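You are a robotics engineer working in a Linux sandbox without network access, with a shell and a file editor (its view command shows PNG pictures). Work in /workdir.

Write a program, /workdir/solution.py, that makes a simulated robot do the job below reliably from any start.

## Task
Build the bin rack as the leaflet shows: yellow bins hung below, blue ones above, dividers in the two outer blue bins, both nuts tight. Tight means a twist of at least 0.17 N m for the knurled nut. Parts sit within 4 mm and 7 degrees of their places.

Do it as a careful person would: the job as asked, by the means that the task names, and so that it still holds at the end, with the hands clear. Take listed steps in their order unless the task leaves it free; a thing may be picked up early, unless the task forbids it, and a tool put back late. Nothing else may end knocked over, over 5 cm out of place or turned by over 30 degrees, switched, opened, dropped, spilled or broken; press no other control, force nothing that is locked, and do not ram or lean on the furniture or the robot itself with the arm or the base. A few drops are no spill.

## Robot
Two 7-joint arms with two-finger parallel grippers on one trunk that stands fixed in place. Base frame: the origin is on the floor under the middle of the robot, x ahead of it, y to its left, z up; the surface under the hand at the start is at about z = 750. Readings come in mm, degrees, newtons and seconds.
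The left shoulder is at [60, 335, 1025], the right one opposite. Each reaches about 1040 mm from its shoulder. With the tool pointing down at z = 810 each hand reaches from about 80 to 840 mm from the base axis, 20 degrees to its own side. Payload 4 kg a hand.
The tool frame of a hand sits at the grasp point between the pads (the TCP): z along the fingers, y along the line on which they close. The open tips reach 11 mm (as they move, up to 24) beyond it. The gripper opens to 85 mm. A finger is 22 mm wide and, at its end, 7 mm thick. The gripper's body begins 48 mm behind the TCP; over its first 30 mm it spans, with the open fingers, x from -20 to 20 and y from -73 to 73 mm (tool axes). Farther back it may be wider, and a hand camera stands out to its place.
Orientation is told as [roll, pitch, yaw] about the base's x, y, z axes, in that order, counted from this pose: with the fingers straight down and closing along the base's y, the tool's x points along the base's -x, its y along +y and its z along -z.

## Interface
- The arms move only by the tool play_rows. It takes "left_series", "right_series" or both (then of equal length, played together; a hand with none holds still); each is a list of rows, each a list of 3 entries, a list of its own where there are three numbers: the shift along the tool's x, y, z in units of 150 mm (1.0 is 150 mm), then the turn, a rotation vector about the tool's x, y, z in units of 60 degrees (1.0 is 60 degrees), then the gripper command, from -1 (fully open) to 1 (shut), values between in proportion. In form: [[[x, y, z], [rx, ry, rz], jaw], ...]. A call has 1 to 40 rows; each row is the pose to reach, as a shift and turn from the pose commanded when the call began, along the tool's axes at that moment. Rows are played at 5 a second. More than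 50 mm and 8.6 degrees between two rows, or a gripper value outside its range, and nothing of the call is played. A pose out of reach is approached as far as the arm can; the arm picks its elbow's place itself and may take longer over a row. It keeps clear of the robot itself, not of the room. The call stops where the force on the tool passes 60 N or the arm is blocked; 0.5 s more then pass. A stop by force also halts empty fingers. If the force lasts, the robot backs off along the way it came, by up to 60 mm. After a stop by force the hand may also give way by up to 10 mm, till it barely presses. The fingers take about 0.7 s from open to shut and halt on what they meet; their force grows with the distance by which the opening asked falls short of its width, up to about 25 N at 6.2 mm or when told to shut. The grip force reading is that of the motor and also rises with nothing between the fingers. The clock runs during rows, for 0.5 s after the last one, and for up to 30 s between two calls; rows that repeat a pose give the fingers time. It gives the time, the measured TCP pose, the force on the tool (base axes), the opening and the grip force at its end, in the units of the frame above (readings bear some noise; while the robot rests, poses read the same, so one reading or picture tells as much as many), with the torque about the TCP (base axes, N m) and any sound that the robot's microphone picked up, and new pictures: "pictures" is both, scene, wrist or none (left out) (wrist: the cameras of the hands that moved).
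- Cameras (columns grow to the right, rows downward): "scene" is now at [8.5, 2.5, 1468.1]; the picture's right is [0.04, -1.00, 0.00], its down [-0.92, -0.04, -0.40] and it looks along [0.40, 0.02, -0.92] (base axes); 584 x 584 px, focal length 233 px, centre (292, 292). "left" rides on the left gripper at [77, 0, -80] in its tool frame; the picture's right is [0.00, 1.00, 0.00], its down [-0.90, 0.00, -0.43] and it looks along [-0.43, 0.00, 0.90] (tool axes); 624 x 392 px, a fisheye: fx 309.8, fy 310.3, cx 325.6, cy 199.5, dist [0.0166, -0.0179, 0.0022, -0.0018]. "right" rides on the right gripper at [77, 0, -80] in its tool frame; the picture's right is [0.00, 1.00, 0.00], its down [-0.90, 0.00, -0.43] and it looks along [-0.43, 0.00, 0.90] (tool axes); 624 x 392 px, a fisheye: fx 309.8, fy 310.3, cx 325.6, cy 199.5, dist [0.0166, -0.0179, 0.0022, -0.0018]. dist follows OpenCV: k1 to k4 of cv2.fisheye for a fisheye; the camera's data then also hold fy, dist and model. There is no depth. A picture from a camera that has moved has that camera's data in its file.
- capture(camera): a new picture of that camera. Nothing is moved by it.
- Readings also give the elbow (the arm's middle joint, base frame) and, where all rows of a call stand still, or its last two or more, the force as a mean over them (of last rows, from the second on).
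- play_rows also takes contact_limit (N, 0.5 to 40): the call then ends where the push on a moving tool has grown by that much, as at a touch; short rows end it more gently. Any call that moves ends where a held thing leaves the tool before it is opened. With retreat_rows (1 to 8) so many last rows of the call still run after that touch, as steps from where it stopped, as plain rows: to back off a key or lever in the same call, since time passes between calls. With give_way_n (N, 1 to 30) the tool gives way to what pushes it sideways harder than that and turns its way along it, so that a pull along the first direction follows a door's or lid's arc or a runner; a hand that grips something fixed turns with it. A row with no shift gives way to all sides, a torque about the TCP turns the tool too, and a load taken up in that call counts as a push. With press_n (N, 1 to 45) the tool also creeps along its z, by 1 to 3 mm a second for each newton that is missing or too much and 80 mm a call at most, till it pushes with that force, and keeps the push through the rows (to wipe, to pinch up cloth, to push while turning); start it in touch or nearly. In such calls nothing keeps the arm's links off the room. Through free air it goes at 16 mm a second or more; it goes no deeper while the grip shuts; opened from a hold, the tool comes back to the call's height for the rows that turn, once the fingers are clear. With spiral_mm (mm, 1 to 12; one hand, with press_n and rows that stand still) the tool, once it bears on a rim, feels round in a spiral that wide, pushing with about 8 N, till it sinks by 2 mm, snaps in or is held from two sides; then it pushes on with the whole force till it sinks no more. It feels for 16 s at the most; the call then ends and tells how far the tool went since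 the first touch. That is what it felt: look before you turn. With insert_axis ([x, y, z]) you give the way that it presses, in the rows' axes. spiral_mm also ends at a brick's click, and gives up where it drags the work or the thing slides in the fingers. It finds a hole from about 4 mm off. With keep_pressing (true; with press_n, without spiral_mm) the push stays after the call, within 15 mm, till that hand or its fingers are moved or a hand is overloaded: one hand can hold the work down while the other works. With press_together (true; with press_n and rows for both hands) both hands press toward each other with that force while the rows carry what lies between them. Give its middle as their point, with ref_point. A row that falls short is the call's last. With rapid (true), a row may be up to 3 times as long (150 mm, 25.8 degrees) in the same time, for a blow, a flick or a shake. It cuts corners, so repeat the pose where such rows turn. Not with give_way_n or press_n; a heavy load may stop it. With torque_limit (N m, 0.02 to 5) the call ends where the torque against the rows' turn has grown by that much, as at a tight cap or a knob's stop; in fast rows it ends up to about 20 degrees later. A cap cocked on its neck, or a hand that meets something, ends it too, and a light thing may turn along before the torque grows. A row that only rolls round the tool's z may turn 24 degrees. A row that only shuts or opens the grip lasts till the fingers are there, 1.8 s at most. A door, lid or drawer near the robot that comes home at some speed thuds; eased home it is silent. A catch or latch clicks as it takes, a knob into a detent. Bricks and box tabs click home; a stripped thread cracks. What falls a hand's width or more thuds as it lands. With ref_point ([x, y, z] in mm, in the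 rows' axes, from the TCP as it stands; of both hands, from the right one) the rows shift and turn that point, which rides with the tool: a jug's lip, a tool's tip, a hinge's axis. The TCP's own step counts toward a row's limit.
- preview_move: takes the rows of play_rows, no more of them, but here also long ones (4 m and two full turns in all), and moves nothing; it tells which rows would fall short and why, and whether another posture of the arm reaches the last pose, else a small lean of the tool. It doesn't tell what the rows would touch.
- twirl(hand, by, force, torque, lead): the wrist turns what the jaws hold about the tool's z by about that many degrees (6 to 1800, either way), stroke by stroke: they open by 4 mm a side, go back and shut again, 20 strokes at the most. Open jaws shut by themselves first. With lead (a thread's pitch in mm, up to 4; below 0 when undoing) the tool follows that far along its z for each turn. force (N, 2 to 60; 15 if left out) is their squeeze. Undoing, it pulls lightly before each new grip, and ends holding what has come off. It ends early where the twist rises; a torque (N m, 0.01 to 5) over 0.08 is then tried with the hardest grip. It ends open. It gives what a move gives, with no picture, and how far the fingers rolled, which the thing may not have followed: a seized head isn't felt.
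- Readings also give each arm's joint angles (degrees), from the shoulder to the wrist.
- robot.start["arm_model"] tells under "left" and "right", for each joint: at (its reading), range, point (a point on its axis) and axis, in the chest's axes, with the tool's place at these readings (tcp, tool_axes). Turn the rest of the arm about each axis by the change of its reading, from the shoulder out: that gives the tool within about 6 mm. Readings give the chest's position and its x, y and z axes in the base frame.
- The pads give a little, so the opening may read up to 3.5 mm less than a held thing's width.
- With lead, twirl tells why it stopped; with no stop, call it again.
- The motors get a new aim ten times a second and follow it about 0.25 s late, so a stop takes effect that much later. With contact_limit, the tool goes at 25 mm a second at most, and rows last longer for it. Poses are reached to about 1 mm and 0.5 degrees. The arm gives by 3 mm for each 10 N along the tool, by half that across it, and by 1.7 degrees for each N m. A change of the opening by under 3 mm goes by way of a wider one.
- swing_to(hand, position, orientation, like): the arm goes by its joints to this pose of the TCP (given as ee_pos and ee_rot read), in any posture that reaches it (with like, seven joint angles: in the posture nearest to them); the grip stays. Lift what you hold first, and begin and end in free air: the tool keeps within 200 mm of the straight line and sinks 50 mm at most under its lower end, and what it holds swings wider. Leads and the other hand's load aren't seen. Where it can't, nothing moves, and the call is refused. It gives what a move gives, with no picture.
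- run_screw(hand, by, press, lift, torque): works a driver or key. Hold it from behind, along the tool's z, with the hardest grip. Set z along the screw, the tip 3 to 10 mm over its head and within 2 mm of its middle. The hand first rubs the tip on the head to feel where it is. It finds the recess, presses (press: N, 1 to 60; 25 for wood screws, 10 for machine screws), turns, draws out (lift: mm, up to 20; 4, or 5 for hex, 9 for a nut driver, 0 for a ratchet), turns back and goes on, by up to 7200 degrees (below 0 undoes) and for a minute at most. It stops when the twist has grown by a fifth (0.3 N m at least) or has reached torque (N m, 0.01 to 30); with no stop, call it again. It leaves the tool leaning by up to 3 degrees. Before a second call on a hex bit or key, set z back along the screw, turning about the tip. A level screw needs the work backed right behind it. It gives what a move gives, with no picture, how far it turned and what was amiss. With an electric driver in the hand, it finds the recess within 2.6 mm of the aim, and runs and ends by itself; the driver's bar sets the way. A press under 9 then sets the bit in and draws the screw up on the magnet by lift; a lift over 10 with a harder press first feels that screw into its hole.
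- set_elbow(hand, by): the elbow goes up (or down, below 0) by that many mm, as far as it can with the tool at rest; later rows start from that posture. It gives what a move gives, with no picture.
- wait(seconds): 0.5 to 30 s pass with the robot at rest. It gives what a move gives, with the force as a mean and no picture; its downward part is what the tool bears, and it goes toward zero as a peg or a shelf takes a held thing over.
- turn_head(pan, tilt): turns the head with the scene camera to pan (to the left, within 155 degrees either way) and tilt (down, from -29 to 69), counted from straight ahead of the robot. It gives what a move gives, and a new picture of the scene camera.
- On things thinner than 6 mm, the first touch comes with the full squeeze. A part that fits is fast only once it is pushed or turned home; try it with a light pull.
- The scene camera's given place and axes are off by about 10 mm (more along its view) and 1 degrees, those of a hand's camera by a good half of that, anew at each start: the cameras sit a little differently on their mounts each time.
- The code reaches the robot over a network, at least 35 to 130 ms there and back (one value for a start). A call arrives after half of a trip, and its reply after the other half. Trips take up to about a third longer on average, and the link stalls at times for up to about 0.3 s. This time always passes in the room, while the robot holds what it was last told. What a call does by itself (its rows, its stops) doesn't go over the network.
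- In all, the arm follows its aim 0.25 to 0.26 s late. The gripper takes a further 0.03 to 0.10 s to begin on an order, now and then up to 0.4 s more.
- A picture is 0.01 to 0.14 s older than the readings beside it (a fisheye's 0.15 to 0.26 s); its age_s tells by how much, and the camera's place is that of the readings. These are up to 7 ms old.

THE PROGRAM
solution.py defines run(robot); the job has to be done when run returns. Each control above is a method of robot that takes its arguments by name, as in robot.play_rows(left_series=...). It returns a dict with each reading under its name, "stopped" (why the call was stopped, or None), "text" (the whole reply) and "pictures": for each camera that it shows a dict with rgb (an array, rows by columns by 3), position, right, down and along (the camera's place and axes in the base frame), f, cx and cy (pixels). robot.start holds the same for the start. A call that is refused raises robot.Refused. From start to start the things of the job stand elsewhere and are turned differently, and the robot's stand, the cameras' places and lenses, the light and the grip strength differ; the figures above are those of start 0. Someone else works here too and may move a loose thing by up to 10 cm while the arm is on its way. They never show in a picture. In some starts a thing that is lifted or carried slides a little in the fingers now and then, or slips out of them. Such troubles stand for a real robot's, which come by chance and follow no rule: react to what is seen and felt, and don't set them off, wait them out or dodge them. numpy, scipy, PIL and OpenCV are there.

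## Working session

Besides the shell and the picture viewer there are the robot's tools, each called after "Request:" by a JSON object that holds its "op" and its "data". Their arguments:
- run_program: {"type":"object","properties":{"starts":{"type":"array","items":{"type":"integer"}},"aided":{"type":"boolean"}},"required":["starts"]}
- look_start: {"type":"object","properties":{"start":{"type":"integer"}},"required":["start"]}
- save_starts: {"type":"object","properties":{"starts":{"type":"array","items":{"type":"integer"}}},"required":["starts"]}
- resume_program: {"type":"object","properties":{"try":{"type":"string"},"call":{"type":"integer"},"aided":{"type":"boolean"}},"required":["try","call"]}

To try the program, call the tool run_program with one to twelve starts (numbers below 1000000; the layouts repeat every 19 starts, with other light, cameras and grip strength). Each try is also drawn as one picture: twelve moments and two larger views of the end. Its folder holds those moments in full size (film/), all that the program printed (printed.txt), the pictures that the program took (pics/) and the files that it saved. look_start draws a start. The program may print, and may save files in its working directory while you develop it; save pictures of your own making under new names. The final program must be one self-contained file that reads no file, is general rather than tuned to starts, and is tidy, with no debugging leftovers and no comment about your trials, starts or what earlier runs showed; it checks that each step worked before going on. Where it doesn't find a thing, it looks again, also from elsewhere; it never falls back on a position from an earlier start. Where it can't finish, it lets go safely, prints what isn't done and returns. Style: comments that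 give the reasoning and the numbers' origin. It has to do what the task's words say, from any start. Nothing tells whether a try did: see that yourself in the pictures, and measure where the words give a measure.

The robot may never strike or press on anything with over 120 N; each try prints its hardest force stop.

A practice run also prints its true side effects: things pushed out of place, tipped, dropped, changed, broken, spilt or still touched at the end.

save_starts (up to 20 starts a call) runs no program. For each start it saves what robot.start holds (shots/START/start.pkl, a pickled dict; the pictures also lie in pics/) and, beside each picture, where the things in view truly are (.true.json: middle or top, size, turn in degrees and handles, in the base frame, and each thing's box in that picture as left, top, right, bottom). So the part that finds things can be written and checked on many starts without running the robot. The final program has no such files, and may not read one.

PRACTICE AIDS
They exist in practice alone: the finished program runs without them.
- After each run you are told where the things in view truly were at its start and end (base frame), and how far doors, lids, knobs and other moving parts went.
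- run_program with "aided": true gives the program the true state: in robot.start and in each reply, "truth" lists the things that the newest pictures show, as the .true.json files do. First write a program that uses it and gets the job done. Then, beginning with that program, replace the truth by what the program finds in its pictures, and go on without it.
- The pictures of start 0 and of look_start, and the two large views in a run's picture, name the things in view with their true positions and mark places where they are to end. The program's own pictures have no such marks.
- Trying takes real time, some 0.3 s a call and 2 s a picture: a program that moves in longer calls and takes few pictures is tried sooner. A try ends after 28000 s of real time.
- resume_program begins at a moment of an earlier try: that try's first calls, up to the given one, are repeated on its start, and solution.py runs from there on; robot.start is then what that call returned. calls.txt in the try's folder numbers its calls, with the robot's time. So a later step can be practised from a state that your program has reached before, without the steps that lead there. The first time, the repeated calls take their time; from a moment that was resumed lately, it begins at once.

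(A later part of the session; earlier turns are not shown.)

Request:
{"op": "run_program", "data": {"starts": [41,45,55,75,49,40,43,46,39,54], "aided": true}}

```text
start 41: the program ran to its end; ended at 2172 s after 847 calls; force stops 0; side effects: none; picture: runs/038_start41/film.png
truly, at the start (base frame, mm): rack foot middle [567.0, -25.0, 830.0], turned -127.0 degrees; bin rail middle [608.0, -295.0, 779.0], turned 0.0 degrees; small bin middle [475.0, 416.0, 776.0], turned 41.0 degrees; small bin middle [618.0, 284.0, 778.0], turned -92.0 degrees; small bin middle [615.0, 208.0, 778.0], turned -92.0 degrees; small bin middle [730.0, 280.0, 778.0], turned -92.0 degrees; spacer sleeve middle [762.0, -119.0, 768.0], turned 18.0 degrees; bin divider middle [710.0, 205.0, 782.0], turned -92.0 degrees; bin rail middle [608.0, -343.0, 779.0], turned 0.0 degrees; small bin middle [506.0, 287.0, 778.0], turned -92.0 degrees; small bin middle [503.0, 211.0, 778.0], turned -92.0 degrees; small bin middle [620.0, 360.0, 778.0], turned -92.0 degrees; small bin middle [732.0, 356.0, 778.0], turned -92.0 degrees; spacer sleeve middle [500.0, -223.0, 776.0], turned 50.0 degrees; bin divider middle [755.0, 203.0, 782.0], turned -92.0 degrees; header sign middle [608.0, -391.0, 784.0], turned 0.0 degrees
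truly, at the end (base frame, mm): rack foot middle [567.0, -25.0, 830.0], turned -127.0 degrees; bin rail middle [598.0, -50.0, 791.0], turned 53.0 degrees; small bin middle [630.0, 52.0, 788.0], turned -127.0 degrees; small bin middle [590.0, -2.0, 788.0], turned -127.0 degrees; small bin middle [548.0, -56.0, 788.0], turned -127.0 degrees; small bin middle [508.0, -109.0, 788.0], turned -127.0 degrees; spacer sleeve middle [508.0, -169.0, 824.0], turned -110.0 degrees; bin divider middle [506.0, -108.0, 868.0], turned 53.0 degrees; bin rail middle [598.0, -51.0, 863.0], turned 53.0 degrees; small bin middle [590.0, -2.0, 860.0], turned -127.0 degrees; small bin middle [508.0, -110.0, 860.0], turned -127.0 degrees; small bin middle [549.0, -56.0, 860.0], turned -127.0 degrees; small bin middle [630.0, 52.0, 860.0], turned -127.0 degrees; spacer sleeve middle [689.0, 70.0, 824.0], turned -3.0 degrees; bin divider middle [628.0, 53.0, 868.0], turned 53.0 degrees; header sign middle [598.0, -51.0, 904.0], turned 53.0 degrees
Setback: the blue bin slipped out of the fingers.
Setback: the divider slipped out of the fingers.
Setback: the grip on the divider reads 0.0 mm.
Setback: the divider is not where it was.
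Setback: the divider is not where it was.
Setback: nothing bears the divider.
Setback: nothing bears the divider.
Setback: the nut slipped out of the fingers.
The rack is built and both nuts are tight.

start 45: the program ran to its end; ended at 2515 s after 978 calls; force stops 0; side effects: none; picture: runs/038_start45/film.png
truly, at the start (base frame, mm): rack foot middle [555.0, -17.0, 830.0], turned -172.0 degrees; bin rail middle [558.0, -295.0, 779.0], turned 0.0 degrees; small bin middle [442.0, 405.0, 778.0], turned -12.0 degrees; small bin middle [553.0, 300.0, 778.0], turned -86.0 degrees; small bin middle [584.0, 150.0, 774.0], turned 14.0 degrees; small bin middle [665.0, 307.0, 778.0], turned -86.0 degrees; spacer sleeve middle [415.0, -246.0, 776.0], turned -145.0 degrees; bin divider middle [653.0, 230.0, 782.0], turned -86.0 degrees; bin rail middle [578.0, -497.0, 771.0], turned 9.0 degrees; small bin middle [441.0, 293.0, 778.0], turned -86.0 degrees; small bin middle [456.0, 202.0, 778.0], turned -31.0 degrees; small bin middle [548.0, 376.0, 778.0], turned -86.0 degrees; small bin middle [660.0, 383.0, 778.0], turned -86.0 degrees; spacer sleeve middle [528.0, -179.0, 768.0], turned -102.0 degrees; bin divider middle [698.0, 233.0, 782.0], turned -86.0 degrees; header sign middle [558.0, -391.0, 784.0], turned 0.0 degrees
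truly, at the end (base frame, mm): rack foot middle [555.0, -17.0, 830.0], turned -172.0 degrees; bin rail middle [560.0, -57.0, 863.0], turned 8.0 degrees; small bin middle [524.0, -26.0, 788.0], turned -172.0 degrees; small bin middle [590.0, -17.0, 788.0], turned -172.0 degrees; small bin middle [657.0, -8.0, 788.0], turned -172.0 degrees; small bin middle [456.0, -35.0, 788.0], turned -172.0 degrees; spacer sleeve middle [709.0, -37.0, 824.0], turned -29.0 degrees; bin divider middle [454.0, -33.0, 868.0], turned -172.0 degrees; bin rail middle [561.0, -57.0, 791.0], turned 8.0 degrees; small bin middle [589.0, -17.0, 860.0], turned -172.0 degrees; small bin middle [657.0, -8.0, 860.0], turned -172.0 degrees; small bin middle [454.0, -36.0, 860.0], turned -172.0 degrees; small bin middle [522.0, -26.0, 860.0], turned -172.0 degrees; spacer sleeve middle [411.0, -77.0, 824.0], turned -94.0 degrees; bin divider middle [656.0, -5.0, 868.0], turned 8.0 degrees; header sign middle [560.0, -57.0, 904.0], turned 8.0 degrees
Setback: the rack is not where it was.
Setback: the blue bin slipped out of the fingers.
Setback: the blue bin slipped out of the fingers.
Setback: the blue bin slipped out of the fingers.
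Setback: the divider slipped out of the fingers.
The rack is built and both nuts are tight.

start 55: the program ran to its end; ended at 1203 s after 366 calls; force stops 0; side effects: none; picture: runs/038_start55/film.png
truly, at the start (base frame, mm): rack foot middle [558.0, -11.0, 830.0], turned 3.0 degrees; bin rail middle [558.0, -345.0, 779.0], turned 0.0 degrees; small bin middle [437.0, 391.0, 775.0], turned 97.0 degrees; small bin middle [541.0, 259.0, 778.0], turned -89.0 degrees; small bin middle [542.0, 183.0, 778.0], turned -89.0 degrees; small bin middle [653.0, 260.0, 778.0], turned -89.0 degrees; spacer sleeve middle [502.0, -207.0, 768.0], turned 140.0 degrees; bin divider middle [637.0, 184.0, 782.0], turned -89.0 degrees; bin rail middle [558.0, -393.0, 779.0], turned 0.0 degrees; small bin middle [429.0, 258.0, 778.0], turned -89.0 degrees; small bin middle [430.0, 182.0, 778.0], turned -89.0 degrees; small bin middle [540.0, 335.0, 778.0], turned -89.0 degrees; small bin middle [652.0, 336.0, 778.0], turned -89.0 degrees; spacer sleeve middle [639.0, -230.0, 768.0], turned 56.0 degrees; bin divider middle [682.0, 185.0, 782.0], turned -89.0 degrees; header sign middle [558.0, -441.0, 784.0], turned 0.0 degrees
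truly, at the end (base frame, mm): rack foot middle [558.0, -11.0, 830.0], turned 3.0 degrees; bin rail middle [557.0, 29.0, 791.0], turned 3.0 degrees; small bin middle [458.0, -12.0, 787.0], turned 3.0 degrees; small bin middle [593.0, -6.0, 787.0], turned 3.0 degrees; small bin middle [660.0, -3.0, 787.0], turned 3.0 degrees; small bin middle [525.0, -9.0, 787.0], turned 3.0 degrees; spacer sleeve middle [561.0, -254.0, 760.0], turned -86.0 degrees; bin divider middle [637.0, 184.0, 782.0], turned -89.0 degrees; bin rail middle [558.0, -393.0, 779.0], turned 0.0 degrees; small bin middle [429.0, 258.0, 778.0], turned -89.0 degrees; small bin middle [430.0, 182.0, 778.0], turned -89.0 degrees; small bin middle [540.0, 335.0, 778.0], turned -89.0 degrees; small bin middle [652.0, 336.0, 778.0], turned -89.0 degrees; spacer sleeve middle [639.0, -230.0, 768.0], turned 56.0 degrees; bin divider middle [682.0, 185.0, 782.0], turned -89.0 degrees; header sign middle [558.0, -441.0, 784.0], turned 0.0 degrees
Setback: the sleeve slipped out of the fingers.
Setback: the sleeve is not where it was.
Setback: the fingers met something at the sleeve.
Setback: the fingers met something at the sleeve.
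Setback: the fingers met something at the sleeve.
Setback: the fingers met something at the sleeve.
Setback: the fingers met something at the sleeve.
Setback: the fingers met something at the sleeve.
Setback: the fingers met something at the sleeve.
Not done: placing a sleeve; placing a sleeve; placing a rail; placing a blue bin; placing a blue bin; placing a blue bin; placing a blue bin; placing a divider; placing a divider; placing a sign; placing a nut; placing a nut; tightening a nut; tightening a nut.

start 75: the program ran to its end; ended at 3584 s after 1077 calls; force stops 0; side effects: rack sign is still touched; picture: runs/038_start75/film.png
truly, at the start (base frame, mm): rack foot middle [577.0, 70.0, 830.0], turned 0.0 degrees; bin rail middle [603.0, -304.0, 779.0], turned 6.0 degrees; small bin middle [426.0, 447.0, 770.0], turned -94.0 degrees; small bin middle [541.0, 281.0, 778.0], turned -90.0 degrees; small bin middle [542.0, 205.0, 778.0], turned -90.0 degrees; small bin middle [653.0, 282.0, 778.0], turned -90.0 degrees; spacer sleeve middle [415.0, -387.0, 776.0], turned 70.0 degrees; bin divider middle [637.0, 206.0, 782.0], turned -90.0 degrees; bin rail middle [544.0, -351.0, 779.0], turned 1.0 degrees; small bin middle [429.0, 280.0, 778.0], turned -90.0 degrees; small bin middle [430.0, 204.0, 778.0], turned -90.0 degrees; small bin middle [541.0, 357.0, 778.0], turned -90.0 degrees; small bin middle [653.0, 358.0, 778.0], turned -90.0 degrees; spacer sleeve middle [652.0, -118.0, 768.0], turned 143.0 degrees; bin divider middle [682.0, 206.0, 782.0], turned -90.0 degrees; header sign middle [606.0, -440.0, 760.0], turned -172.0 degrees
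truly, at the end (base frame, mm): rack foot middle [577.0, 71.0, 830.0], turned 0.0 degrees; bin rail middle [578.0, 110.0, 863.0], turned -180.0 degrees; small bin middle [545.0, 75.0, 788.0], turned 0.0 degrees; small bin middle [612.0, 75.0, 788.0], turned 0.0 degrees; small bin middle [477.0, 74.0, 788.0], turned 0.0 degrees; small bin middle [680.0, 75.0, 788.0], turned 0.0 degrees; spacer sleeve middle [426.0, 110.0, 824.0], turned -3.0 degrees; bin divider middle [681.0, 72.0, 867.0], turned 0.0 degrees; bin rail middle [578.0, 111.0, 791.0], turned 0.0 degrees; small bin middle [477.0, 74.0, 859.0], turned 0.0 degrees; small bin middle [545.0, 74.0, 859.0], turned 0.0 degrees; small bin middle [680.0, 75.0, 859.0], turned 0.0 degrees; small bin middle [613.0, 75.0, 859.0], turned 0.0 degrees; spacer sleeve middle [727.0, 111.0, 824.0], turned -146.0 degrees; bin divider middle [477.0, 71.0, 867.0], turned -180.0 degrees; header sign middle [305.0, -153.0, 753.0], turned 14.0 degrees
Setback: the rail slipped out of the fingers.
solution.py:1106: RuntimeWarning: divide by zero encountered in scalar divide
  weights[across] *= np.sqrt(weights[~across].sum() / weights[across].sum())
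solution.py:1106: RuntimeWarning: invalid value encountered in multiply
  weights[across] *= np.sqrt(weights[~across].sum() / weights[across].sum())
Setback: the blue bin slipped out of the fingers.
Setback: the divider slipped out of the fingers.
Setback: the sign slipped out of the fingers.
Setback: no sign is in sight.
Setback: no sign is in sight.
Setback: no sign is in sight.
Setback: no sign is in sight.
Setback: no sign is in sight.
Setback: no sign is in sight.
Setback: no sign is in sight.
Setback: no sign is in sight.
Not done: placing a sign; placing a nut; placing a nut; tightening a nut; tightening a nut.

start 49: the program ran to its end; ended at 1790 s after 785 calls; force stops 0; side effects: none; picture: runs/038_start49/film.png
truly, at the start (base frame, mm): rack foot middle [633.0, -54.0, 830.0], turned 14.0 degrees; bin rail middle [658.0, -345.0, 779.0], turned 0.0 degrees; small bin middle [524.0, 284.0, 778.0], turned 110.0 degrees; small bin middle [646.0, 193.0, 778.0], turned -88.0 degrees; small bin middle [650.0, 118.0, 778.0], turned -88.0 degrees; small bin middle [758.0, 198.0, 778.0], turned -88.0 degrees; spacer sleeve middle [554.0, -391.0, 776.0], turned 1.0 degrees; bin divider middle [745.0, 122.0, 782.0], turned -88.0 degrees; bin rail middle [738.0, -426.0, 779.0], turned -3.0 degrees; small bin middle [534.0, 189.0, 778.0], turned -88.0 degrees; small bin middle [538.0, 113.0, 778.0], turned -88.0 degrees; small bin middle [667.0, 289.0, 778.0], turned -176.0 degrees; small bin middle [755.0, 274.0, 778.0], turned -88.0 degrees; spacer sleeve middle [707.0, -477.0, 768.0], turned -173.0 degrees; bin divider middle [790.0, 124.0, 782.0], turned -88.0 degrees; header sign middle [642.0, -557.0, 776.0], turned 16.0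 degrees
truly, at the end (base frame, mm): rack foot middle [632.0, -54.0, 830.0], turned 14.0 degrees; bin rail middle [623.0, -16.0, 791.0], turned 14.0 degrees; small bin middle [731.0, -26.0, 788.0], turned 14.0 degrees; small bin middle [664.0, -42.0, 788.0], turned 14.0 degrees; small bin middle [599.0, -59.0, 788.0], turned 14.0 degrees; small bin middle [532.0, -75.0, 788.0], turned 14.0 degrees; spacer sleeve middle [477.0, -52.0, 824.0], turned -100.0 degrees; bin divider middle [730.0, -29.0, 867.0], turned 14.0 degrees; bin rail middle [623.0, -16.0, 863.0], turned 14.0 degrees; small bin middle [598.0, -59.0, 859.0], turned 14.0 degrees; small bin middle [665.0, -42.0, 859.0], turned 14.0 degrees; small bin middle [532.0, -75.0, 859.0], turned 14.0 degrees; small bin middle [730.0, -26.0, 859.0], turned 14.0 degrees; spacer sleeve middle [768.0, 21.0, 824.0], turned -58.0 degrees; bin divider middle [798.0, 56.0, 751.0], turned -103.0 degrees; header sign middle [642.0, -557.0, 776.0], turned 16.0 degrees
Setback: the rail slipped out of the fingers.
Setback: the yellow bin slipped out of the fingers.
Setback: the sleeve slipped out of the fingers.
Setback: the divider slipped out of the fingers.
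Setback: the divider slipped out of the fingers.
Setback: the grip on the divider reads 0.0 mm.
Setback: the grip on the divider reads 0.0 mm.
Setback: the grip on the divider reads 0.1 mm.
Setback: the fingers met something at the divider.
Setback: the grip on the divider reads 0.0 mm.
Setback: no hand can bring the divider to its place.
Setback: no hand can bring the divider to its place.
Setback: no hand can bring the divider to its place.
Not done: placing a divider; placing a sign; placing a nut; placing a nut; tightening a nut; tightening a nut.

start 40: the program ran to its end; ended at 2067 s after 765 calls; force stops 0; side effects: none; picture: runs/038_start40/film.png
truly, at the start (base frame, mm): rack foot middle [656.0, -16.0, 830.0], turned 91.0 degrees; bin rail middle [608.0, -295.0, 779.0], turned 0.0 degrees; small bin middle [454.0, 399.0, 778.0], turned -126.0 degrees; small bin middle [602.0, 283.0, 778.0], turned -91.0 degrees; small bin middle [601.0, 207.0, 778.0], turned -91.0 degrees; small bin middle [714.0, 281.0, 778.0], turned -91.0 degrees; spacer sleeve middle [465.0, -149.0, 768.0], turned 11.0 degrees; bin divider middle [696.0, 205.0, 782.0], turned -91.0 degrees; bin rail middle [608.0, -343.0, 779.0], turned 0.0 degrees; small bin middle [490.0, 284.0, 778.0], turned -91.0 degrees; small bin middle [503.0, 213.0, 778.0], turned 84.0 degrees; small bin middle [604.0, 359.0, 778.0], turned -91.0 degrees; small bin middle [716.0, 357.0, 778.0], turned -91.0 degrees; spacer sleeve middle [602.0, -438.0, 768.0], turned -112.0 degrees; bin divider middle [741.0, 205.0, 782.0], turned -91.0 degrees; header sign middle [676.0, -397.0, 784.0], turned 180.0 degrees
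truly, at the end (base frame, mm): rack foot middle [656.0, -16.0, 830.0], turned 91.0 degrees; bin rail middle [616.0, -17.0, 791.0], turned 92.0 degrees; small bin middle [654.0, -117.0, 788.0], turned 92.0 degrees; small bin middle [649.0, 85.0, 788.0], turned 92.0 degrees; small bin middle [651.0, 18.0, 788.0], turned 92.0 degrees; small bin middle [652.0, -49.0, 788.0], turned 92.0 degrees; spacer sleeve middle [620.0, -167.0, 824.0], turned 68.0 degrees; bin divider middle [651.0, 88.0, 868.0], turned -89.0 degrees; bin rail middle [615.0, -16.0, 863.0], turned 91.0 degrees; small bin middle [652.0, -48.0, 860.0], turned 91.0 degrees; small bin middle [654.0, -116.0, 860.0], turned 91.0 degrees; small bin middle [650.0, 20.0, 860.0], turned 91.0 degrees; small bin middle [649.0, 88.0, 860.0], turned 91.0 degrees; spacer sleeve middle [612.0, 133.0, 824.0], turned -112.0 degrees; bin divider middle [657.0, -116.0, 868.0], turned 91.0 degrees; header sign middle [615.0, -16.0, 904.0], turned -89.0 degrees
Setback: the sleeve is not where it was.
Setback: the divider slipped out of the fingers.
The rack is built and both nuts are tight.

start 43: the program ran to its end; ended at 1013 s after 446 calls; force stops 0; side effects: none; picture: runs/038_start43/film.png
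truly, at the start (base frame, mm): rack foot middle [489.0, 79.0, 830.0], turned 178.0 degrees; bin rail middle [580.0, -389.0, 771.0], turned -177.0 degrees; small bin middle [346.0, 470.0, 776.0], turned 82.0 degrees; small bin middle [508.0, 340.0, 778.0], turned -90.0 degrees; small bin middle [508.0, 264.0, 778.0], turned -90.0 degrees; small bin middle [620.0, 340.0, 778.0], turned -90.0 degrees; spacer sleeve middle [377.0, -169.0, 776.0], turned 158.0 degrees; bin divider middle [603.0, 264.0, 782.0], turned -90.0 degrees; bin rail middle [508.0, -293.0, 779.0], turned 0.0 degrees; small bin middle [396.0, 340.0, 778.0], turned -90.0 degrees; small bin middle [396.0, 264.0, 778.0], turned -90.0 degrees; small bin middle [508.0, 416.0, 778.0], turned -90.0 degrees; small bin middle [620.0, 416.0, 778.0], turned -90.0 degrees; spacer sleeve middle [443.0, -258.0, 776.0], turned 39.0 degrees; bin divider middle [648.0, 264.0, 782.0], turned -90.0 degrees; header sign middle [508.0, -341.0, 784.0], turned 0.0 degrees
truly, at the end (base frame, mm): rack foot middle [489.0, 229.0, 830.0], turned 180.0 degrees; bin rail middle [580.0, -389.0, 771.0], turned -177.0 degrees; small bin middle [347.0, 547.0, 775.0], turned 89.0 degrees; small bin middle [510.0, 408.0, 778.0], turned -90.0 degrees; small bin middle [509.0, 334.0, 778.0], turned -90.0 degrees; small bin middle [622.0, 406.0, 778.0], turned -92.0 degrees; spacer sleeve middle [377.0, -169.0, 776.0], turned 158.0 degrees; bin divider middle [603.0, 334.0, 782.0], turned -91.0 degrees; bin rail middle [521.0, -390.0, 812.0], turned -36.0 degrees; small bin middle [398.0, 411.0, 778.0], turned -91.0 degrees; small bin middle [397.0, 335.0, 778.0], turned -91.0 degrees; small bin middle [511.0, 486.0, 778.0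], turned -91.0 degrees; small bin middle [624.0, 485.0, 778.0], turned -92.0 degrees; spacer sleeve middle [417.0, -251.0, 768.0], turned 75.0 degrees; bin divider middle [649.0, 333.0, 782.0], turned -90.0 degrees; header sign middle [508.0, -341.0, 784.0], turned 0.0 degrees
Setback: the rail slipped out of the fingers.
Setback: nothing bears the rail.
Setback: nothing bears the rail.
Setback: nothing bears the rail.
Setback: the rail is not where it was.
Setback: nothing bears the rail.
Setback: nothing bears the rail.
Setback: nothing bears the rail.
Setback: swing_to was refused: it found no way there; nothing moved.
Not done: placing a rail; placing a yellow bin; placing a yellow bin; placing a yellow bin; placing a yellow bin; placing a sleeve; placing a sleeve; placing a rail; placing a blue bin; placing a blue bin; placing a blue bin; placing a blue bin; placing a divider; placing a divider; placing a sign; placing a nut; placing a nut; tightening a nut; tightening a nut.

start 46: the program ran to its end; ended at 932 s after 378 calls; force stops 0; side effects: none; picture: runs/038_start46/film.png
truly, at the start (base frame, mm): rack foot middle [600.0, 30.0, 830.0], turned -90.0 degrees; bin rail middle [527.0, -265.0, 779.0], turned -1.0 degrees; small bin middle [510.0, 505.0, 770.0], turned -69.0 degrees; small bin middle [558.0, 340.0, 778.0], turned -90.0 degrees; small bin middle [558.0, 264.0, 778.0], turned -90.0 degrees; small bin middle [670.0, 340.0, 778.0], turned -90.0 degrees; spacer sleeve middle [698.0, 30.0, 768.0], turned 72.0 degrees; bin divider middle [653.0, 264.0, 782.0], turned -90.0 degrees; bin rail middle [562.0, -321.0, 779.0], turned 1.0 degrees; small bin middle [446.0, 340.0, 778.0], turned -90.0 degrees; small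 bin middle [446.0, 264.0, 778.0], turned -90.0 degrees; small bin middle [558.0, 416.0, 778.0], turned -90.0 degrees; small bin middle [670.0, 416.0, 778.0], turned -90.0 degrees; spacer sleeve middle [406.0, -23.0, 768.0], turned 127.0 degrees; bin divider middle [698.0, 264.0, 782.0], turned -90.0 degrees; header sign middle [545.0, -455.0, 780.0], turned -139.0 degrees
truly, at the end (base frame, mm): rack foot middle [600.0, 30.0, 830.0], turned -90.0 degrees; bin rail middle [640.0, 30.0, 791.0], turned -90.0 degrees; small bin middle [604.0, -72.0, 787.0], turned -90.0 degrees; small bin middle [604.0, -4.0, 787.0], turned -90.0 degrees; small bin middle [604.0, 65.0, 787.0], turned -90.0 degrees; small bin middle [604.0, 131.0, 787.0], turned -90.0 degrees; spacer sleeve middle [752.0, -207.0, 760.0], turned 3.0 degrees; bin divider middle [653.0, 264.0, 782.0], turned -90.0 degrees; bin rail middle [562.0, -321.0, 779.0], turned 1.0 degrees; small bin middle [446.0, 340.0, 778.0], turned -90.0 degrees; small bin middle [446.0, 264.0, 778.0], turned -90.0 degrees; small bin middle [558.0, 416.0, 778.0], turned -90.0 degrees; small bin middle [670.0, 416.0, 778.0], turned -90.0 degrees; spacer sleeve middle [640.0, 180.0, 824.0], turned 37.0 degrees; bin divider middle [698.0, 264.0, 782.0], turned -90.0 degrees; header sign middle [545.0, -455.0, 780.0], turned -139.0 degrees
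Setback: the yellow bin slipped out of the fingers.
Setback: the sleeve slipped out of the fingers.
Setback: no hand can bring the sleeve to its place.
Setback: no hand can bring the sleeve to its place.
Setback: no hand can bring the sleeve to its place.
Setback: no hand can bring the sleeve to its place.
Setback: no hand can bring the sleeve to its place.
Setback: no hand can bring the sleeve to its place.
Setback: no hand can bring the sleeve to its place.
Setback: no hand can bring the sleeve to its place.
Not done: placing a sleeve; placing a rail; placing a blue bin; placing a blue bin; placing a blue bin; placing a blue bin; placing a divider; placing a divider; placing a sign; placing a nut; placing a nut; tightening a nut; tightening a nut.

start 39: the program ran to its end; ended at 3423 s after 1021 calls; force stops 0; side effects: none; picture: runs/038_start39/film.png
truly, at the start (base frame, mm): rack foot middle [492.0, -76.0, 830.0], turned -13.0 degrees; bin rail middle [511.0, -379.0, 779.0], turned -2.0 degrees; small bin middle [412.0, 259.0, 778.0], turned -91.0 degrees; small bin middle [523.0, 181.0, 778.0], turned -91.0 degrees; small bin middle [522.0, 105.0, 778.0], turned -91.0 degrees; small bin middle [635.0, 180.0, 778.0], turned -91.0 degrees; spacer sleeve middle [521.0, -333.0, 776.0], turned 166.0 degrees; bin divider middle [617.0, 104.0, 782.0], turned -91.0 degrees; bin rail middle [514.0, -586.0, 771.0], turned -7.0 degrees; small bin middle [411.0, 183.0, 778.0], turned -91.0 degrees; small bin middle [410.0, 107.0, 778.0], turned -91.0 degrees; small bin middle [524.0, 257.0, 778.0], turned -91.0 degrees; small bin middle [613.0, 265.0, 778.0], turned -177.0 degrees; spacer sleeve middle [511.0, -208.0, 768.0], turned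 77.0 degrees; bin divider middle [662.0, 103.0, 782.0], turned -91.0 degrees; header sign middle [508.0, -475.0, 784.0], turned -2.0 degrees
truly, at the end (base frame, mm): rack foot middle [492.0, -76.0, 830.0], turned -13.0 degrees; bin rail middle [501.0, -37.0, 863.0], turned -13.0 degrees; small bin middle [527.0, -80.0, 788.0], turned -13.0 degrees; small bin middle [592.0, -95.0, 788.0], turned -13.0 degrees; small bin middle [461.0, -65.0, 788.0], turned -13.0 degrees; small bin middle [395.0, -49.0, 788.0], turned -13.0 degrees; spacer sleeve middle [647.0, -71.0, 824.0], turned -119.0 degrees; bin divider middle [592.0, -98.0, 867.0], turned 167.0 degrees; bin rail middle [501.0, -37.0, 791.0], turned -13.0 degrees; small bin middle [593.0, -95.0, 859.0], turned -13.0 degrees; small bin middle [394.0, -49.0, 859.0], turned -13.0 degrees; small bin middle [526.0, -80.0, 859.0], turned -13.0 degrees; small bin middle [460.0, -65.0, 859.0], turned -13.0 degrees; spacer sleeve middle [355.0, -3.0, 824.0], turned -54.0 degrees; bin divider middle [394.0, -52.0, 867.0], turned 167.0 degrees; header sign middle [490.0, -234.0, 757.0], turned 12.0 degrees
Setback: the divider slipped out of the fingers.
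Setback: the sign slipped out of the fingers.
solution.py:1106: RuntimeWarning: divide by zero encountered in scalar divide
  weights[across] *= np.sqrt(weights[~across].sum() / weights[across].sum())
solution.py:1106: RuntimeWarning: invalid value encountered in multiply
  weights[across] *= np.sqrt(weights[~across].sum() / weights[across].sum())
Setback: no sign is in sight.
Setback: no sign is in sight.
Setback: no sign is in sight.
Setback: no sign is in sight.
Setback: no sign is in sight.
Setback: no sign is in sight.
Setback: no sign is in sight.
Setback: no sign is in sight.
Not done: placing a sign; placing a nut; placing a nut; tightening a nut; tightening a nut.

start 54: the program ran to its end; ended at 1939 s after 802 calls; force stops 0; side effects: none; picture: runs/038_start54/film.png
truly, at the start (base frame, mm): rack foot middle [532.0, -76.0, 830.0], turned -89.0 degrees; bin rail middle [511.0, -353.0, 779.0], turned 0.0 degrees; small bin middle [368.0, 406.0, 770.0], turned 40.0 degrees; small bin middle [523.0, 226.0, 778.0], turned -92.0 degrees; small bin middle [520.0, 150.0, 778.0], turned -92.0 degrees; small bin middle [635.0, 222.0, 778.0], turned -92.0 degrees; spacer sleeve middle [662.0, -315.0, 776.0], turned -144.0 degrees; bin divider middle [615.0, 147.0, 782.0], turned -92.0 degrees; bin rail middle [511.0, -401.0, 779.0], turned 0.0 degrees; small bin middle [411.0, 229.0, 778.0], turned -92.0 degrees; small bin middle [408.0, 153.0, 778.0], turned -92.0 degrees; small bin middle [525.0, 301.0, 778.0], turned -92.0 degrees; small bin middle [637.0, 298.0, 778.0], turned -92.0 degrees; spacer sleeve middle [433.0, -135.0, 768.0], turned 11.0 degrees; bin divider middle [660.0, 145.0, 782.0], turned -92.0 degrees;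 header sign middle [462.0, -511.0, 781.0], turned 150.0 degrees
truly, at the end (base frame, mm): rack foot middle [532.0, -76.0, 830.0], turned -89.0 degrees; bin rail middle [572.0, -74.0, 863.0], turned -89.0 degrees; small bin middle [538.0, -177.0, 788.0], turned -89.0 degrees; small bin middle [535.0, 26.0, 788.0], turned -89.0 degrees; small bin middle [537.0, -110.0, 788.0], turned -89.0 degrees; small bin middle [536.0, -42.0, 788.0], turned -89.0 degrees; spacer sleeve middle [571.0, 75.0, 824.0], turned -127.0 degrees; bin divider middle [532.0, 28.0, 867.0], turned -89.0 degrees; bin rail middle [573.0, -75.0, 791.0], turned 91.0 degrees; small bin middle [535.0, 28.0, 859.0], turned -89.0 degrees; small bin middle [538.0, -177.0, 859.0], turned -89.0 degrees; small bin middle [537.0, -109.0, 859.0], turned -89.0 degrees; small bin middle [536.0, -42.0, 859.0], turned -89.0 degrees; spacer sleeve middle [574.0, -225.0, 824.0], turned 170.0 degrees; header sign middle [462.0, -511.0, 781.0], turned 150.0 degrees; knurled nut middle [558.0, -295.0, 768.0], turned 108.0 degrees
Setback: the rail slipped out of the fingers.
solution.py:1106: RuntimeWarning: divide by zero encountered in scalar divide
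  weights[across] *= np.sqrt(weights[~across].sum() / weights[across].sum())
solution.py:1106: RuntimeWarning: invalid value encountered in multiply
  weights[across] *= np.sqrt(weights[~across].sum() / weights[across].sum())
Setback: the yellow bin slipped out of the fingers.
Setback: the rack is not where it was.
Setback: the yellow bin is not where it was.
Setback: the sleeve slipped out of the fingers.
Setback: the divider slipped out of the fingers.
Setback: the divider is not where it was.
Setback: no hand can bring the divider to its place.
Setback: no hand can bring the divider to its place.
Setback: the divider is not where it was.
Setback: the divider is not where it was.
Setback: the divider is not where it was.
Setback: the divider is not where it was.
Setback: the divider is not where it was.
Setback: no hand can bring the divider to its place.
Not done: placing a divider; placing a sign; placing a nut; placing a nut; tightening a nut; tightening a nut.
```

```bash
cd /workdir; ls runs | grep 038; for s in 41 45 55 75 49 40 43 46 39 54; do echo == $s; grep -E "INDUCED|SETBACK" runs/038_start$s/dev.txt | cut -c1-130 | head -22; done
```

```text
038_start39
038_start40
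038_start41
038_start43
038_start45
038_start46
038_start49
038_start54
038_start55
038_start75
== 41
#357 t800 INDUCED blue bin [542 -47 910] 15/20
#357 t800 SETBACK the blue bin slipped out of the fingers
#468 t1029 INDUCED divider [664 126 951] 25/54
#468 t1029 SETBACK the divider slipped out of the fingers
#487 t1071 SETBACK the grip on the divider reads 0.0 mm
#514 t1142 SETBACK the divider is not where it was
#522 t1161 SETBACK the divider is not where it was
#561 t1233 SETBACK nothing bears the divider
#593 t1289 SETBACK nothing bears the divider
#753 t1783 INDUCED nut [686 66 955] 36/42
#753 t1783 SETBACK the nut slipped out of the fingers
== 45
#104 t254 SETBACK the rack is not where it was
#393 t923 INDUCED blue bin [590 -9 896] 22/23
#393 t923 SETBACK the blue bin slipped out of the fingers
#480 t1138 INDUCED blue bin [651 360 844] 1/28
#480 t1138 SETBACK the blue bin slipped out of the fingers
#528 t1233 INDUCED blue bin [457 -10 923] 19/27
#528 t1233 SETBACK the blue bin slipped out of the fingers
#643 t1516 INDUCED divider [627 197 847] 12/67
#643 t1516 SETBACK the divider slipped out of the fingers
== 55
#193 t487 INDUCED sleeve [422 -17 955] 42/60
#193 t487 SETBACK the sleeve slipped out of the fingers
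#213 t562 SETBACK the sleeve is not where it was
#236 t658 SETBACK the fingers met something at the sleeve
#257 t742 SETBACK the fingers met something at the sleeve
#276 t834 SETBACK the fingers met something at the sleeve
#297 t922 SETBACK the fingers met something at the sleeve
#318 t1005 SETBACK the fingers met something at the sleeve
#341 t1112 SETBACK the fingers met something at the sleeve
#362 t1192 SETBACK the fingers met something at the sleeve
== 75
#23 t96 INDUCED rail [565 -34 923] 26/46
#23 t96 SETBACK the rail slipped out of the fingers
#471 t1103 INDUCED blue bin [600 209 908] 9/26
#471 t1103 SETBACK the blue bin slipped out of the fingers
#561 t1300 INDUCED divider [639 196 869] 1/23
#561 t1300 SETBACK the divider slipped out of the fingers
#620 t1466 INDUCED sign [313 -176 934] 41/60
#620 t1466 SETBACK the sign slipped out of the fingers
#677 t1695 SETBACK no sign is in sight
#737 t1968 SETBACK no sign is in sight
#794 t2231 SETBACK no sign is in sight
#854 t2502 SETBACK no sign is in sight
#909 t2763 SETBACK no sign is in sight
#964 t3023 SETBACK no sign is in sight
#1019 t3282 SETBACK no sign is in sight
#1074 t3544 SETBACK no sign is in sight
== 49
#19 t86 SETBACK the rail slipped out of the fingers
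#124 t301 INDUCED yellow bin [577 211 852] 5/30
#124 t301 SETBACK the yellow bin slipped out of the fingers
#231 t562 SETBACK the sleeve slipped out of the fingers
#529 t1181 INDUCED divider [732 -3 971] 17/29
#529 t1181 SETBACK the divider slipped out of the fingers
#648 t1436 INDUCED divider [668 30 946] 8/22
#648 t1436 SETBACK the divider slipped out of the fingers
#667 t1488 SETBACK the grip on the divider reads 0.0 mm
#687 t1540 SETBACK the grip on the divider reads 0.0 mm
#706 t1595 SETBACK the grip on the divider reads 0.1 mm
#723 t1637 SETBACK the fingers met something at the divider
#744 t1691 SETBACK the grip on the divider reads 0.0 mm
#758 t1717 SETBACK no hand can bring the divider to its place
#769 t1746 SETBACK no hand can bring the divider to its place
#782 t1776 SETBACK no hand can bring the divider to its place
== 40
#186 t465 SETBACK the sleeve is not where it was
#461 t1068 INDUCED divider [686 130 939] 23/45
#461 t1068 SETBACK the divider slipped out of the fingers
== 43
#23 t92 INDUCED rail [486 -120 895] 20/45
#23 t92 SETBACK the rail slipped out of the fingers
#105 t291 SETBACK nothing bears the rail
#151 t364 SETBACK nothing bears the rail
#196 t434 SETBACK nothing bears the rail
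#255 t611 SETBACK the rail is not where it was
#337 t819 SETBACK nothing bears the rail
#382 t890 SETBACK nothing bears the rail
#429 t964 SETBACK nothing bears the rail
#436 t988 SETBACK swing_to was refused: it found no way there; nothing moved
== 46
#84 t215 INDUCED yellow bin [595 0 848] 19/24
#84 t215 SETBACK the yellow bin slipped out of the fingers
#275 t657 INDUCED sleeve [643 -116 956] 19/25
#275 t657 SETBACK the sleeve slipped out of the fingers
#288 t681 SETBACK no hand can bring the sleeve to its place
#301 t712 SETBACK no hand can bring the sleeve to its place
#314 t749 SETBACK no hand can bring the sleeve to its place
#325 t782 SETBACK no hand can bring the sleeve to its place
#338 t813 SETBACK no hand can bring the sleeve to its place
#351 t849 SETBACK no hand can bring the sleeve to its place
#362 t882 SETBACK no hand can bring the sleeve to its place
#375 t913 SETBACK no hand can bring the sleeve to its place
== 39
#485 t1113 INDUCED divider [604 -9 935] 11/27
#485 t1113 SETBACK the divider slipped out of the fingers
#569 t1319 INDUCED sign [501 -44 956] 18/23
#569 t1319 SETBACK the sign slipped out of the fingers
#625 t1549 SETBACK no sign is in sight
#680 t1809 SETBACK no sign is in sight
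#735 t2069 SETBACK no sign is in sight
#790 t2330 SETBACK no sign is in sight
#847 t2593 SETBACK no sign is in sight
#906 t2858 SETBACK no sign is in sight
#961 t3119 SETBACK no sign is in sight
#1018 t3383 SETBACK no sign is in sight
== 54
#23 t94 INDUCED rail [573 -76 956] 20/24
#23 t94 SETBACK the rail slipped out of the fingers
#164 t448 INDUCED yellow bin [522 146 953] 6/24
#164 t448 SETBACK the yellow bin slipped out of the fingers
#245 t640 SETBACK the rack is not where it was
#273 t709 SETBACK the yellow bin is not where it was
#328 t864 INDUCED sleeve [571 -224 953] 18/24
#328 t864 SETBACK the sleeve slipped out of the fingers
#610 t1455 INDUCED divider [650 134 874] 1/16
#610 t1455 SETBACK the divider slipped out of the fingers
#665 t1575 SETBACK the divider is not where it was
#679 t1603 SETBACK no hand can bring the divider to its place
#692 t1639 SETBACK no hand can bring the divider to its place
#711 t1702 SETBACK the divider is not where it was
#729 t1754 SETBACK the divider is not where it was
#747 t1797 SETBACK the divider is not where it was
#766 t1844 SETBACK the divider is not where it was
#785 t1896 SETBACK the divider is not where it was
#799 t1925 SETBACK no hand can bring the divider to its place
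```

```bash
cd /workdir; grep -v '^~' runs/038_start43/dev.txt | cut -c1-210 | sed -n 1,90p
```

```text
SNAP 0
SNAP 10
#10 t31 PLAN rail [506 -293 777] R3/0=1.4
#15 t75 refit rail [506.5 -292.7 756.6] d [0.09 -0.11 -0.22 -0.12 -0.06 0.01] 0.91 seen 246 o001
#16 t77 refit rail [506.2 -292.7 756. ] d [0.3 0. -0.66 -0.17 -0.15 0.01] 0.87 seen 427 o002
#18 t82 shut 2.60 3.20 e [-0.5 0.2 -0.1 0.2 0.2 -0.1] F [-0.7 1.2 -1.4] M [0. -0.19 -0.02] w 2.6
#23 t92 INDUCED rail [486 -120 895] 20/45
#23 t92 SETBACK the rail slipped out of the fingers
SNAP 23
#36 t112 refit foot [467.6 41.1 749.8] d [0.12 -1.25 0.36 0. 0. -0.35] 0.23 seen 1820 o003
#36 t112 refit foot [505.9 -190.2 753.4] d [-0.64 -0.31 3.98 0. 0. -0.01] 0.41 seen 1730 o004
#36 t112 refit foot [506. -270.3 753.5] d [0.56 0.34 4.03 0. 0. 0.02] 0.43 seen 1657 o005
#36 t112 refit foot [505.7 -231.4 753.1] d [-0.87 0.51 3.66 0. 0. 0.17] 0.20 seen 1256 o006
#36 t112 refit foot [506. -311.4 752.9] d [0.53 -0.48 3.5 0. 0. 0.33] 0.21 seen 1307 o007
#36 t112 refit foot [486. 40.5 750.1] d [0.61 -1.3 0.63 0. 0. 0.48] 0.37 seen 1316 o008
#36 t112 refit foot [489.7 122.2 748.8] d [-1.04 3.08 -0.64 0. 0. 0.5 ] 0.29 seen 1292 o009
#36 t112 refit foot [534. -15.7 753.2] d [2.42 0.31 3.81 0. 0. 0.5 ] 0.17 seen 1564 o010
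#36 t112 refit foot [531.7 -95.5 753.7] d [-2.11 -0.48 4.32 0. 0. 0.05] 0.14 seen 1686 o011
#36 t112 refit foot [506. -270.2 753.6] d [0.02 -0.02 0.18 0. 0. -0. ] 0.43 seen 1658 o012
#36 t112 refit nut [598.2 -92.8 749.1] d [-0.07 -0.04 0.26 -0.03 -0.06 0. ] 0.88 seen 223 o013
#36 t112 check nut [598.19 -92.77 749.06] 0.80
#36 t112 refit nut [570.8 -148.7 748.9] d [0.06 -0.01 -0.16 -0.04 -0.1 0. ] 0.87 seen 244 o014
#36 t112 check nut [570.79 -148.7 748.92] 0.86
#36 t112 refit sleeve [440.3 -263.2 756.8] d [0.1 -1.02 0.55 0.01 -0.01 0. ] 0.22 seen 222 o015
#36 t112 check sleeve [440.25 -263.21 756.76] 0.00
#36 t112 refit sleeve [375.2 -168.9 756.3] d [0.11 -0.04 0.07 -0.16 -0.16 -0. ] 0.87 seen 298 o016
#36 t112 check sleeve [375.21 -168.93 756.28] 0.86
#36 t112 refit rail [505.8 -271.2 771.9] d [0.21 1. -1.78 0.97 -0.58 -0.35] 0.08 seen 964 o017
#36 t112 OFF 0.08 [0.21 1. -1.78 0.97 -0.58 -0.35]
#36 t112 on rack rail [507.1 -274.6 848.4] d [-1.13 4.39 74.78 5.49 0.17 -0.38] 0.30 seen 272 o018
#36 t112 found rail [500.6 -160.3 765. ] d [0. 0. 0. 0. 0. 0.] 0.86 seen 2078 o019
#36 t112 found sleeve [433.3 -255.9 765.9] d [0. 0. 0. 0. 0. 0.] 0.74 seen 264 o020
SNAP 36
#36 t112 PLAN rail [480 -154 765] L36/90>R3/0=6.6
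#42 t162 refit rail [502.1 -160.3 765.7] d [-0.01 0.14 -0. 0.1 0. -0.03] 0.91 seen 258 o021
#43 t164 refit rail [502.2 -160.5 765.8] d [0.2 0.02 -0.08 0.27 -0.02 0.01] 0.89 seen 455 o022
#45 t169 shut 35.80 35.60 e [0.2 0.3 -0.2 0.1 0.1 0. ] F [0.9 0.2 -0.7] M [0.04 -0.06 0.04] w 35.8
#46 t172 HANDOVER left [520. 90. 890.] [-0. -0.87 -0.5 ]
#50 t186 grip rail [552. 83.5 865.4] d [-1.27 0.02 0. 0. 0. 0.06] 0.74 seen 259 o023
#50 t186 refit rail [551.7 84.1 865.1] d [-0.27 0.33 -0.58 0.68 0.19 0.01] 0.82 seen 215 o024
#51 t189 refit rail [551.7 84.3 865. ] d [-0.04 0.14 -0.2 0.1 0.05 0.02] 0.79 seen 366 o025
#53 t193 shut 2.80 3.20 e [-0.3 0.1 0.1 0.1 -0. -0. ] F [0.7 -1.5 1. ] M [-0.01 0.03 0.07] w 2.8
#60 t216 refit foot [506.6 -270.8 753.6] d [-0.61 0.55 -0.07 0. 0. -0.09] 0.56 seen 223 o026
#63 t226 lookout 1.03 [505.18 -129.51 1071.59] [-0. -0.68 -0.73]
SNAP 64
#65 t227 refit foot [507.7 -271.2 753.8] d [-1.16 0.39 0.24 0. 0. -0.02] 0.26 seen 429 o027
#65 t227 grip rail [506. -269.2 938.7] d [-0.21 0. -0.3 0. 0.16 -0. ] 0.74 seen 382 o028
#67 t230 refit foot [507.8 -271.4 753.9] d [-1.17 0.63 0.3 0. 0. -0.05] 0.26 seen 423 o029
#67 t230 grip rail [506.7 -270.4 921.3] d [-0.08 0. -0.37 -0. -0.07 0. ] 0.77 seen 382 o030
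#105 t291 SETBACK nothing bears the rail
SNAP 105
#106 t297 PLAN rail [506 -271 946] R3/0=0.5
#108 t298 refit foot [506. -271. 753.3] d [0.55 0.19 -0.21 0. 0. 0. ] 0.57 seen 225 o031
#110 t300 lookout 0.39 [505.59 -130.48 1072.5 ] [-0. -0.68 -0.73]
SNAP 111
#112 t300 refit foot [507.7 -272.5 754.7] d [-1.7 1.54 1.33 0. 0. -0.48] 0.25 seen 427 o032
#112 t300 grip rail [506.2 -271.4 938.7] d [-0.18 0. -1.03 -0. -0.17 -0. ] 0.77 seen 381 o033
#114 t304 refit foot [507.6 -272.4 754.7] d [-1.58 1.4 1.32 0. 0. -0.63] 0.26 seen 420 o034
#114 t304 grip rail [506.6 -270.6 921.1] d [-0.15 0. 0.18 -0. -0.06 -0. ] 0.73 seen 382 o035
#151 t364 SETBACK nothing bears the rail
SNAP 151
#152 t369 PLAN rail [505 -271 945] R3/0=0.5
#154 t371 refit foot [505.9 -270.6 753.2] d [0.14 -0.4 -0.11 0. 0. -0.01] 0.57 seen 225 o036
#156 t372 lookout 0.39 [504.69 -130.56 1073.11] [-0. -0.68 -0.73]
SNAP 157
#158 t373 refit foot [507.6 -270.9 754.1] d [-1.68 0.33 0.88 0. 0. -0.04] 0.26 seen 428 o037
#158 t373 grip rail [505.1 -271.1 940.1] d [1.06 -0. 0.68 0. 0.31 -0. ] 0.77 seen 382 o038
#160 t376 refit foot [507.4 -271. 754.2] d [-1.54 0.38 0.95 0. 0. -0.17] 0.25 seen 420 o039
#160 t376 grip rail [505.2 -269.8 921. ] d [-0.33 -0. -0.08 -0. -0.15 -0. ] 0.73 seen 381 o040
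#196 t434 SETBACK nothing bears the rail
SNAP 196
#197 t440 PLAN rail [506 -270 946] R3/0->STATION[489 -20 750]=0.5
#197 t440 DETOUR right
SNAP 204
#208 t477 leg -4 [0. 0. 0.] STOP 22 touch [-0.4 -1.6 3.2] [0.07 -0.22 -0.04] [1.2 3.3]
#210 t480 refit rail [490.6 -20.3 748. ] d [0.54 -0.17 0.1 -0.33 -0.25 0.02] 0.90 seen 272 o041
#222 t498 refit foot [506.5 -270.6 753.2] d [-0.57 0.04 -0.07 0. 0. 0.03] 0.42 seen 1754 o042
#222 t498 refit foot [506.5 -270.6 753.2] d [1.2 -1.18 -0.04 0. 0. -0.03] 0.42 seen 1753 o043
#222 t498 refit foot [506.6 -190.6 753.1] d [-1.06 1.22 -0.09 0. 0. -0.06] 0.41 seen 1852 o044
#222 t498 refit foot [506.5 -313. 754.4] d [1.24 2.17 1.17 0. 0. -0.13] 0.20 seen 1662 o045
#222 t498 refit foot [506.6 -232.6 754.5] d [-1.08 -1.74 1.21 0. 0. -0.13] 0.17 seen 1758 o046
#222 t498 refit foot [531.2 -140. 756.7] d [0.51 0.21 3.48 0. 0. -0.08] 0.41 seen 1487 o047
#222 t498 refit foot [531.2 -60.1 756.7] d [-0.46 -0.23 3.49 0. 0. -0.1 ] 0.45 seen 1392 o048
#222 t498 refit foot [474.2 -137.8 756.4] d [-0.52 0.97 3.15 0. 0. 0.26] 0.25 seen 1546 o049
#222 t498 refit foot [475.3 -57.3 755.5] d [-0.42 -0.48 2.22 0. 0. 0.08] 0.26 seen 1455 o050
#222 t498 refit foot [530.6 -60.1 757.2] d [-0.61 -0.07 0.52 0. 0. 0.01] 0.46 seen 1391 o051
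#222 t498 refit nut [597.9 -92.7 748.9] d [0.04 0.03 -0.07 0. 0.01 -0. ] 0.94 seen 82 o052
#222 t498 check nut [597.93 -92.66 748.88] 0.91
#222 t498 refit nut [570.4 -148.9 749.7] d [-0.02 -0.01 0.19 0.01 -0.03 -0. ] 0.89 seen 165 o053
#222 t498 check nut [570.41 -148.87 749.74] 0.85
```

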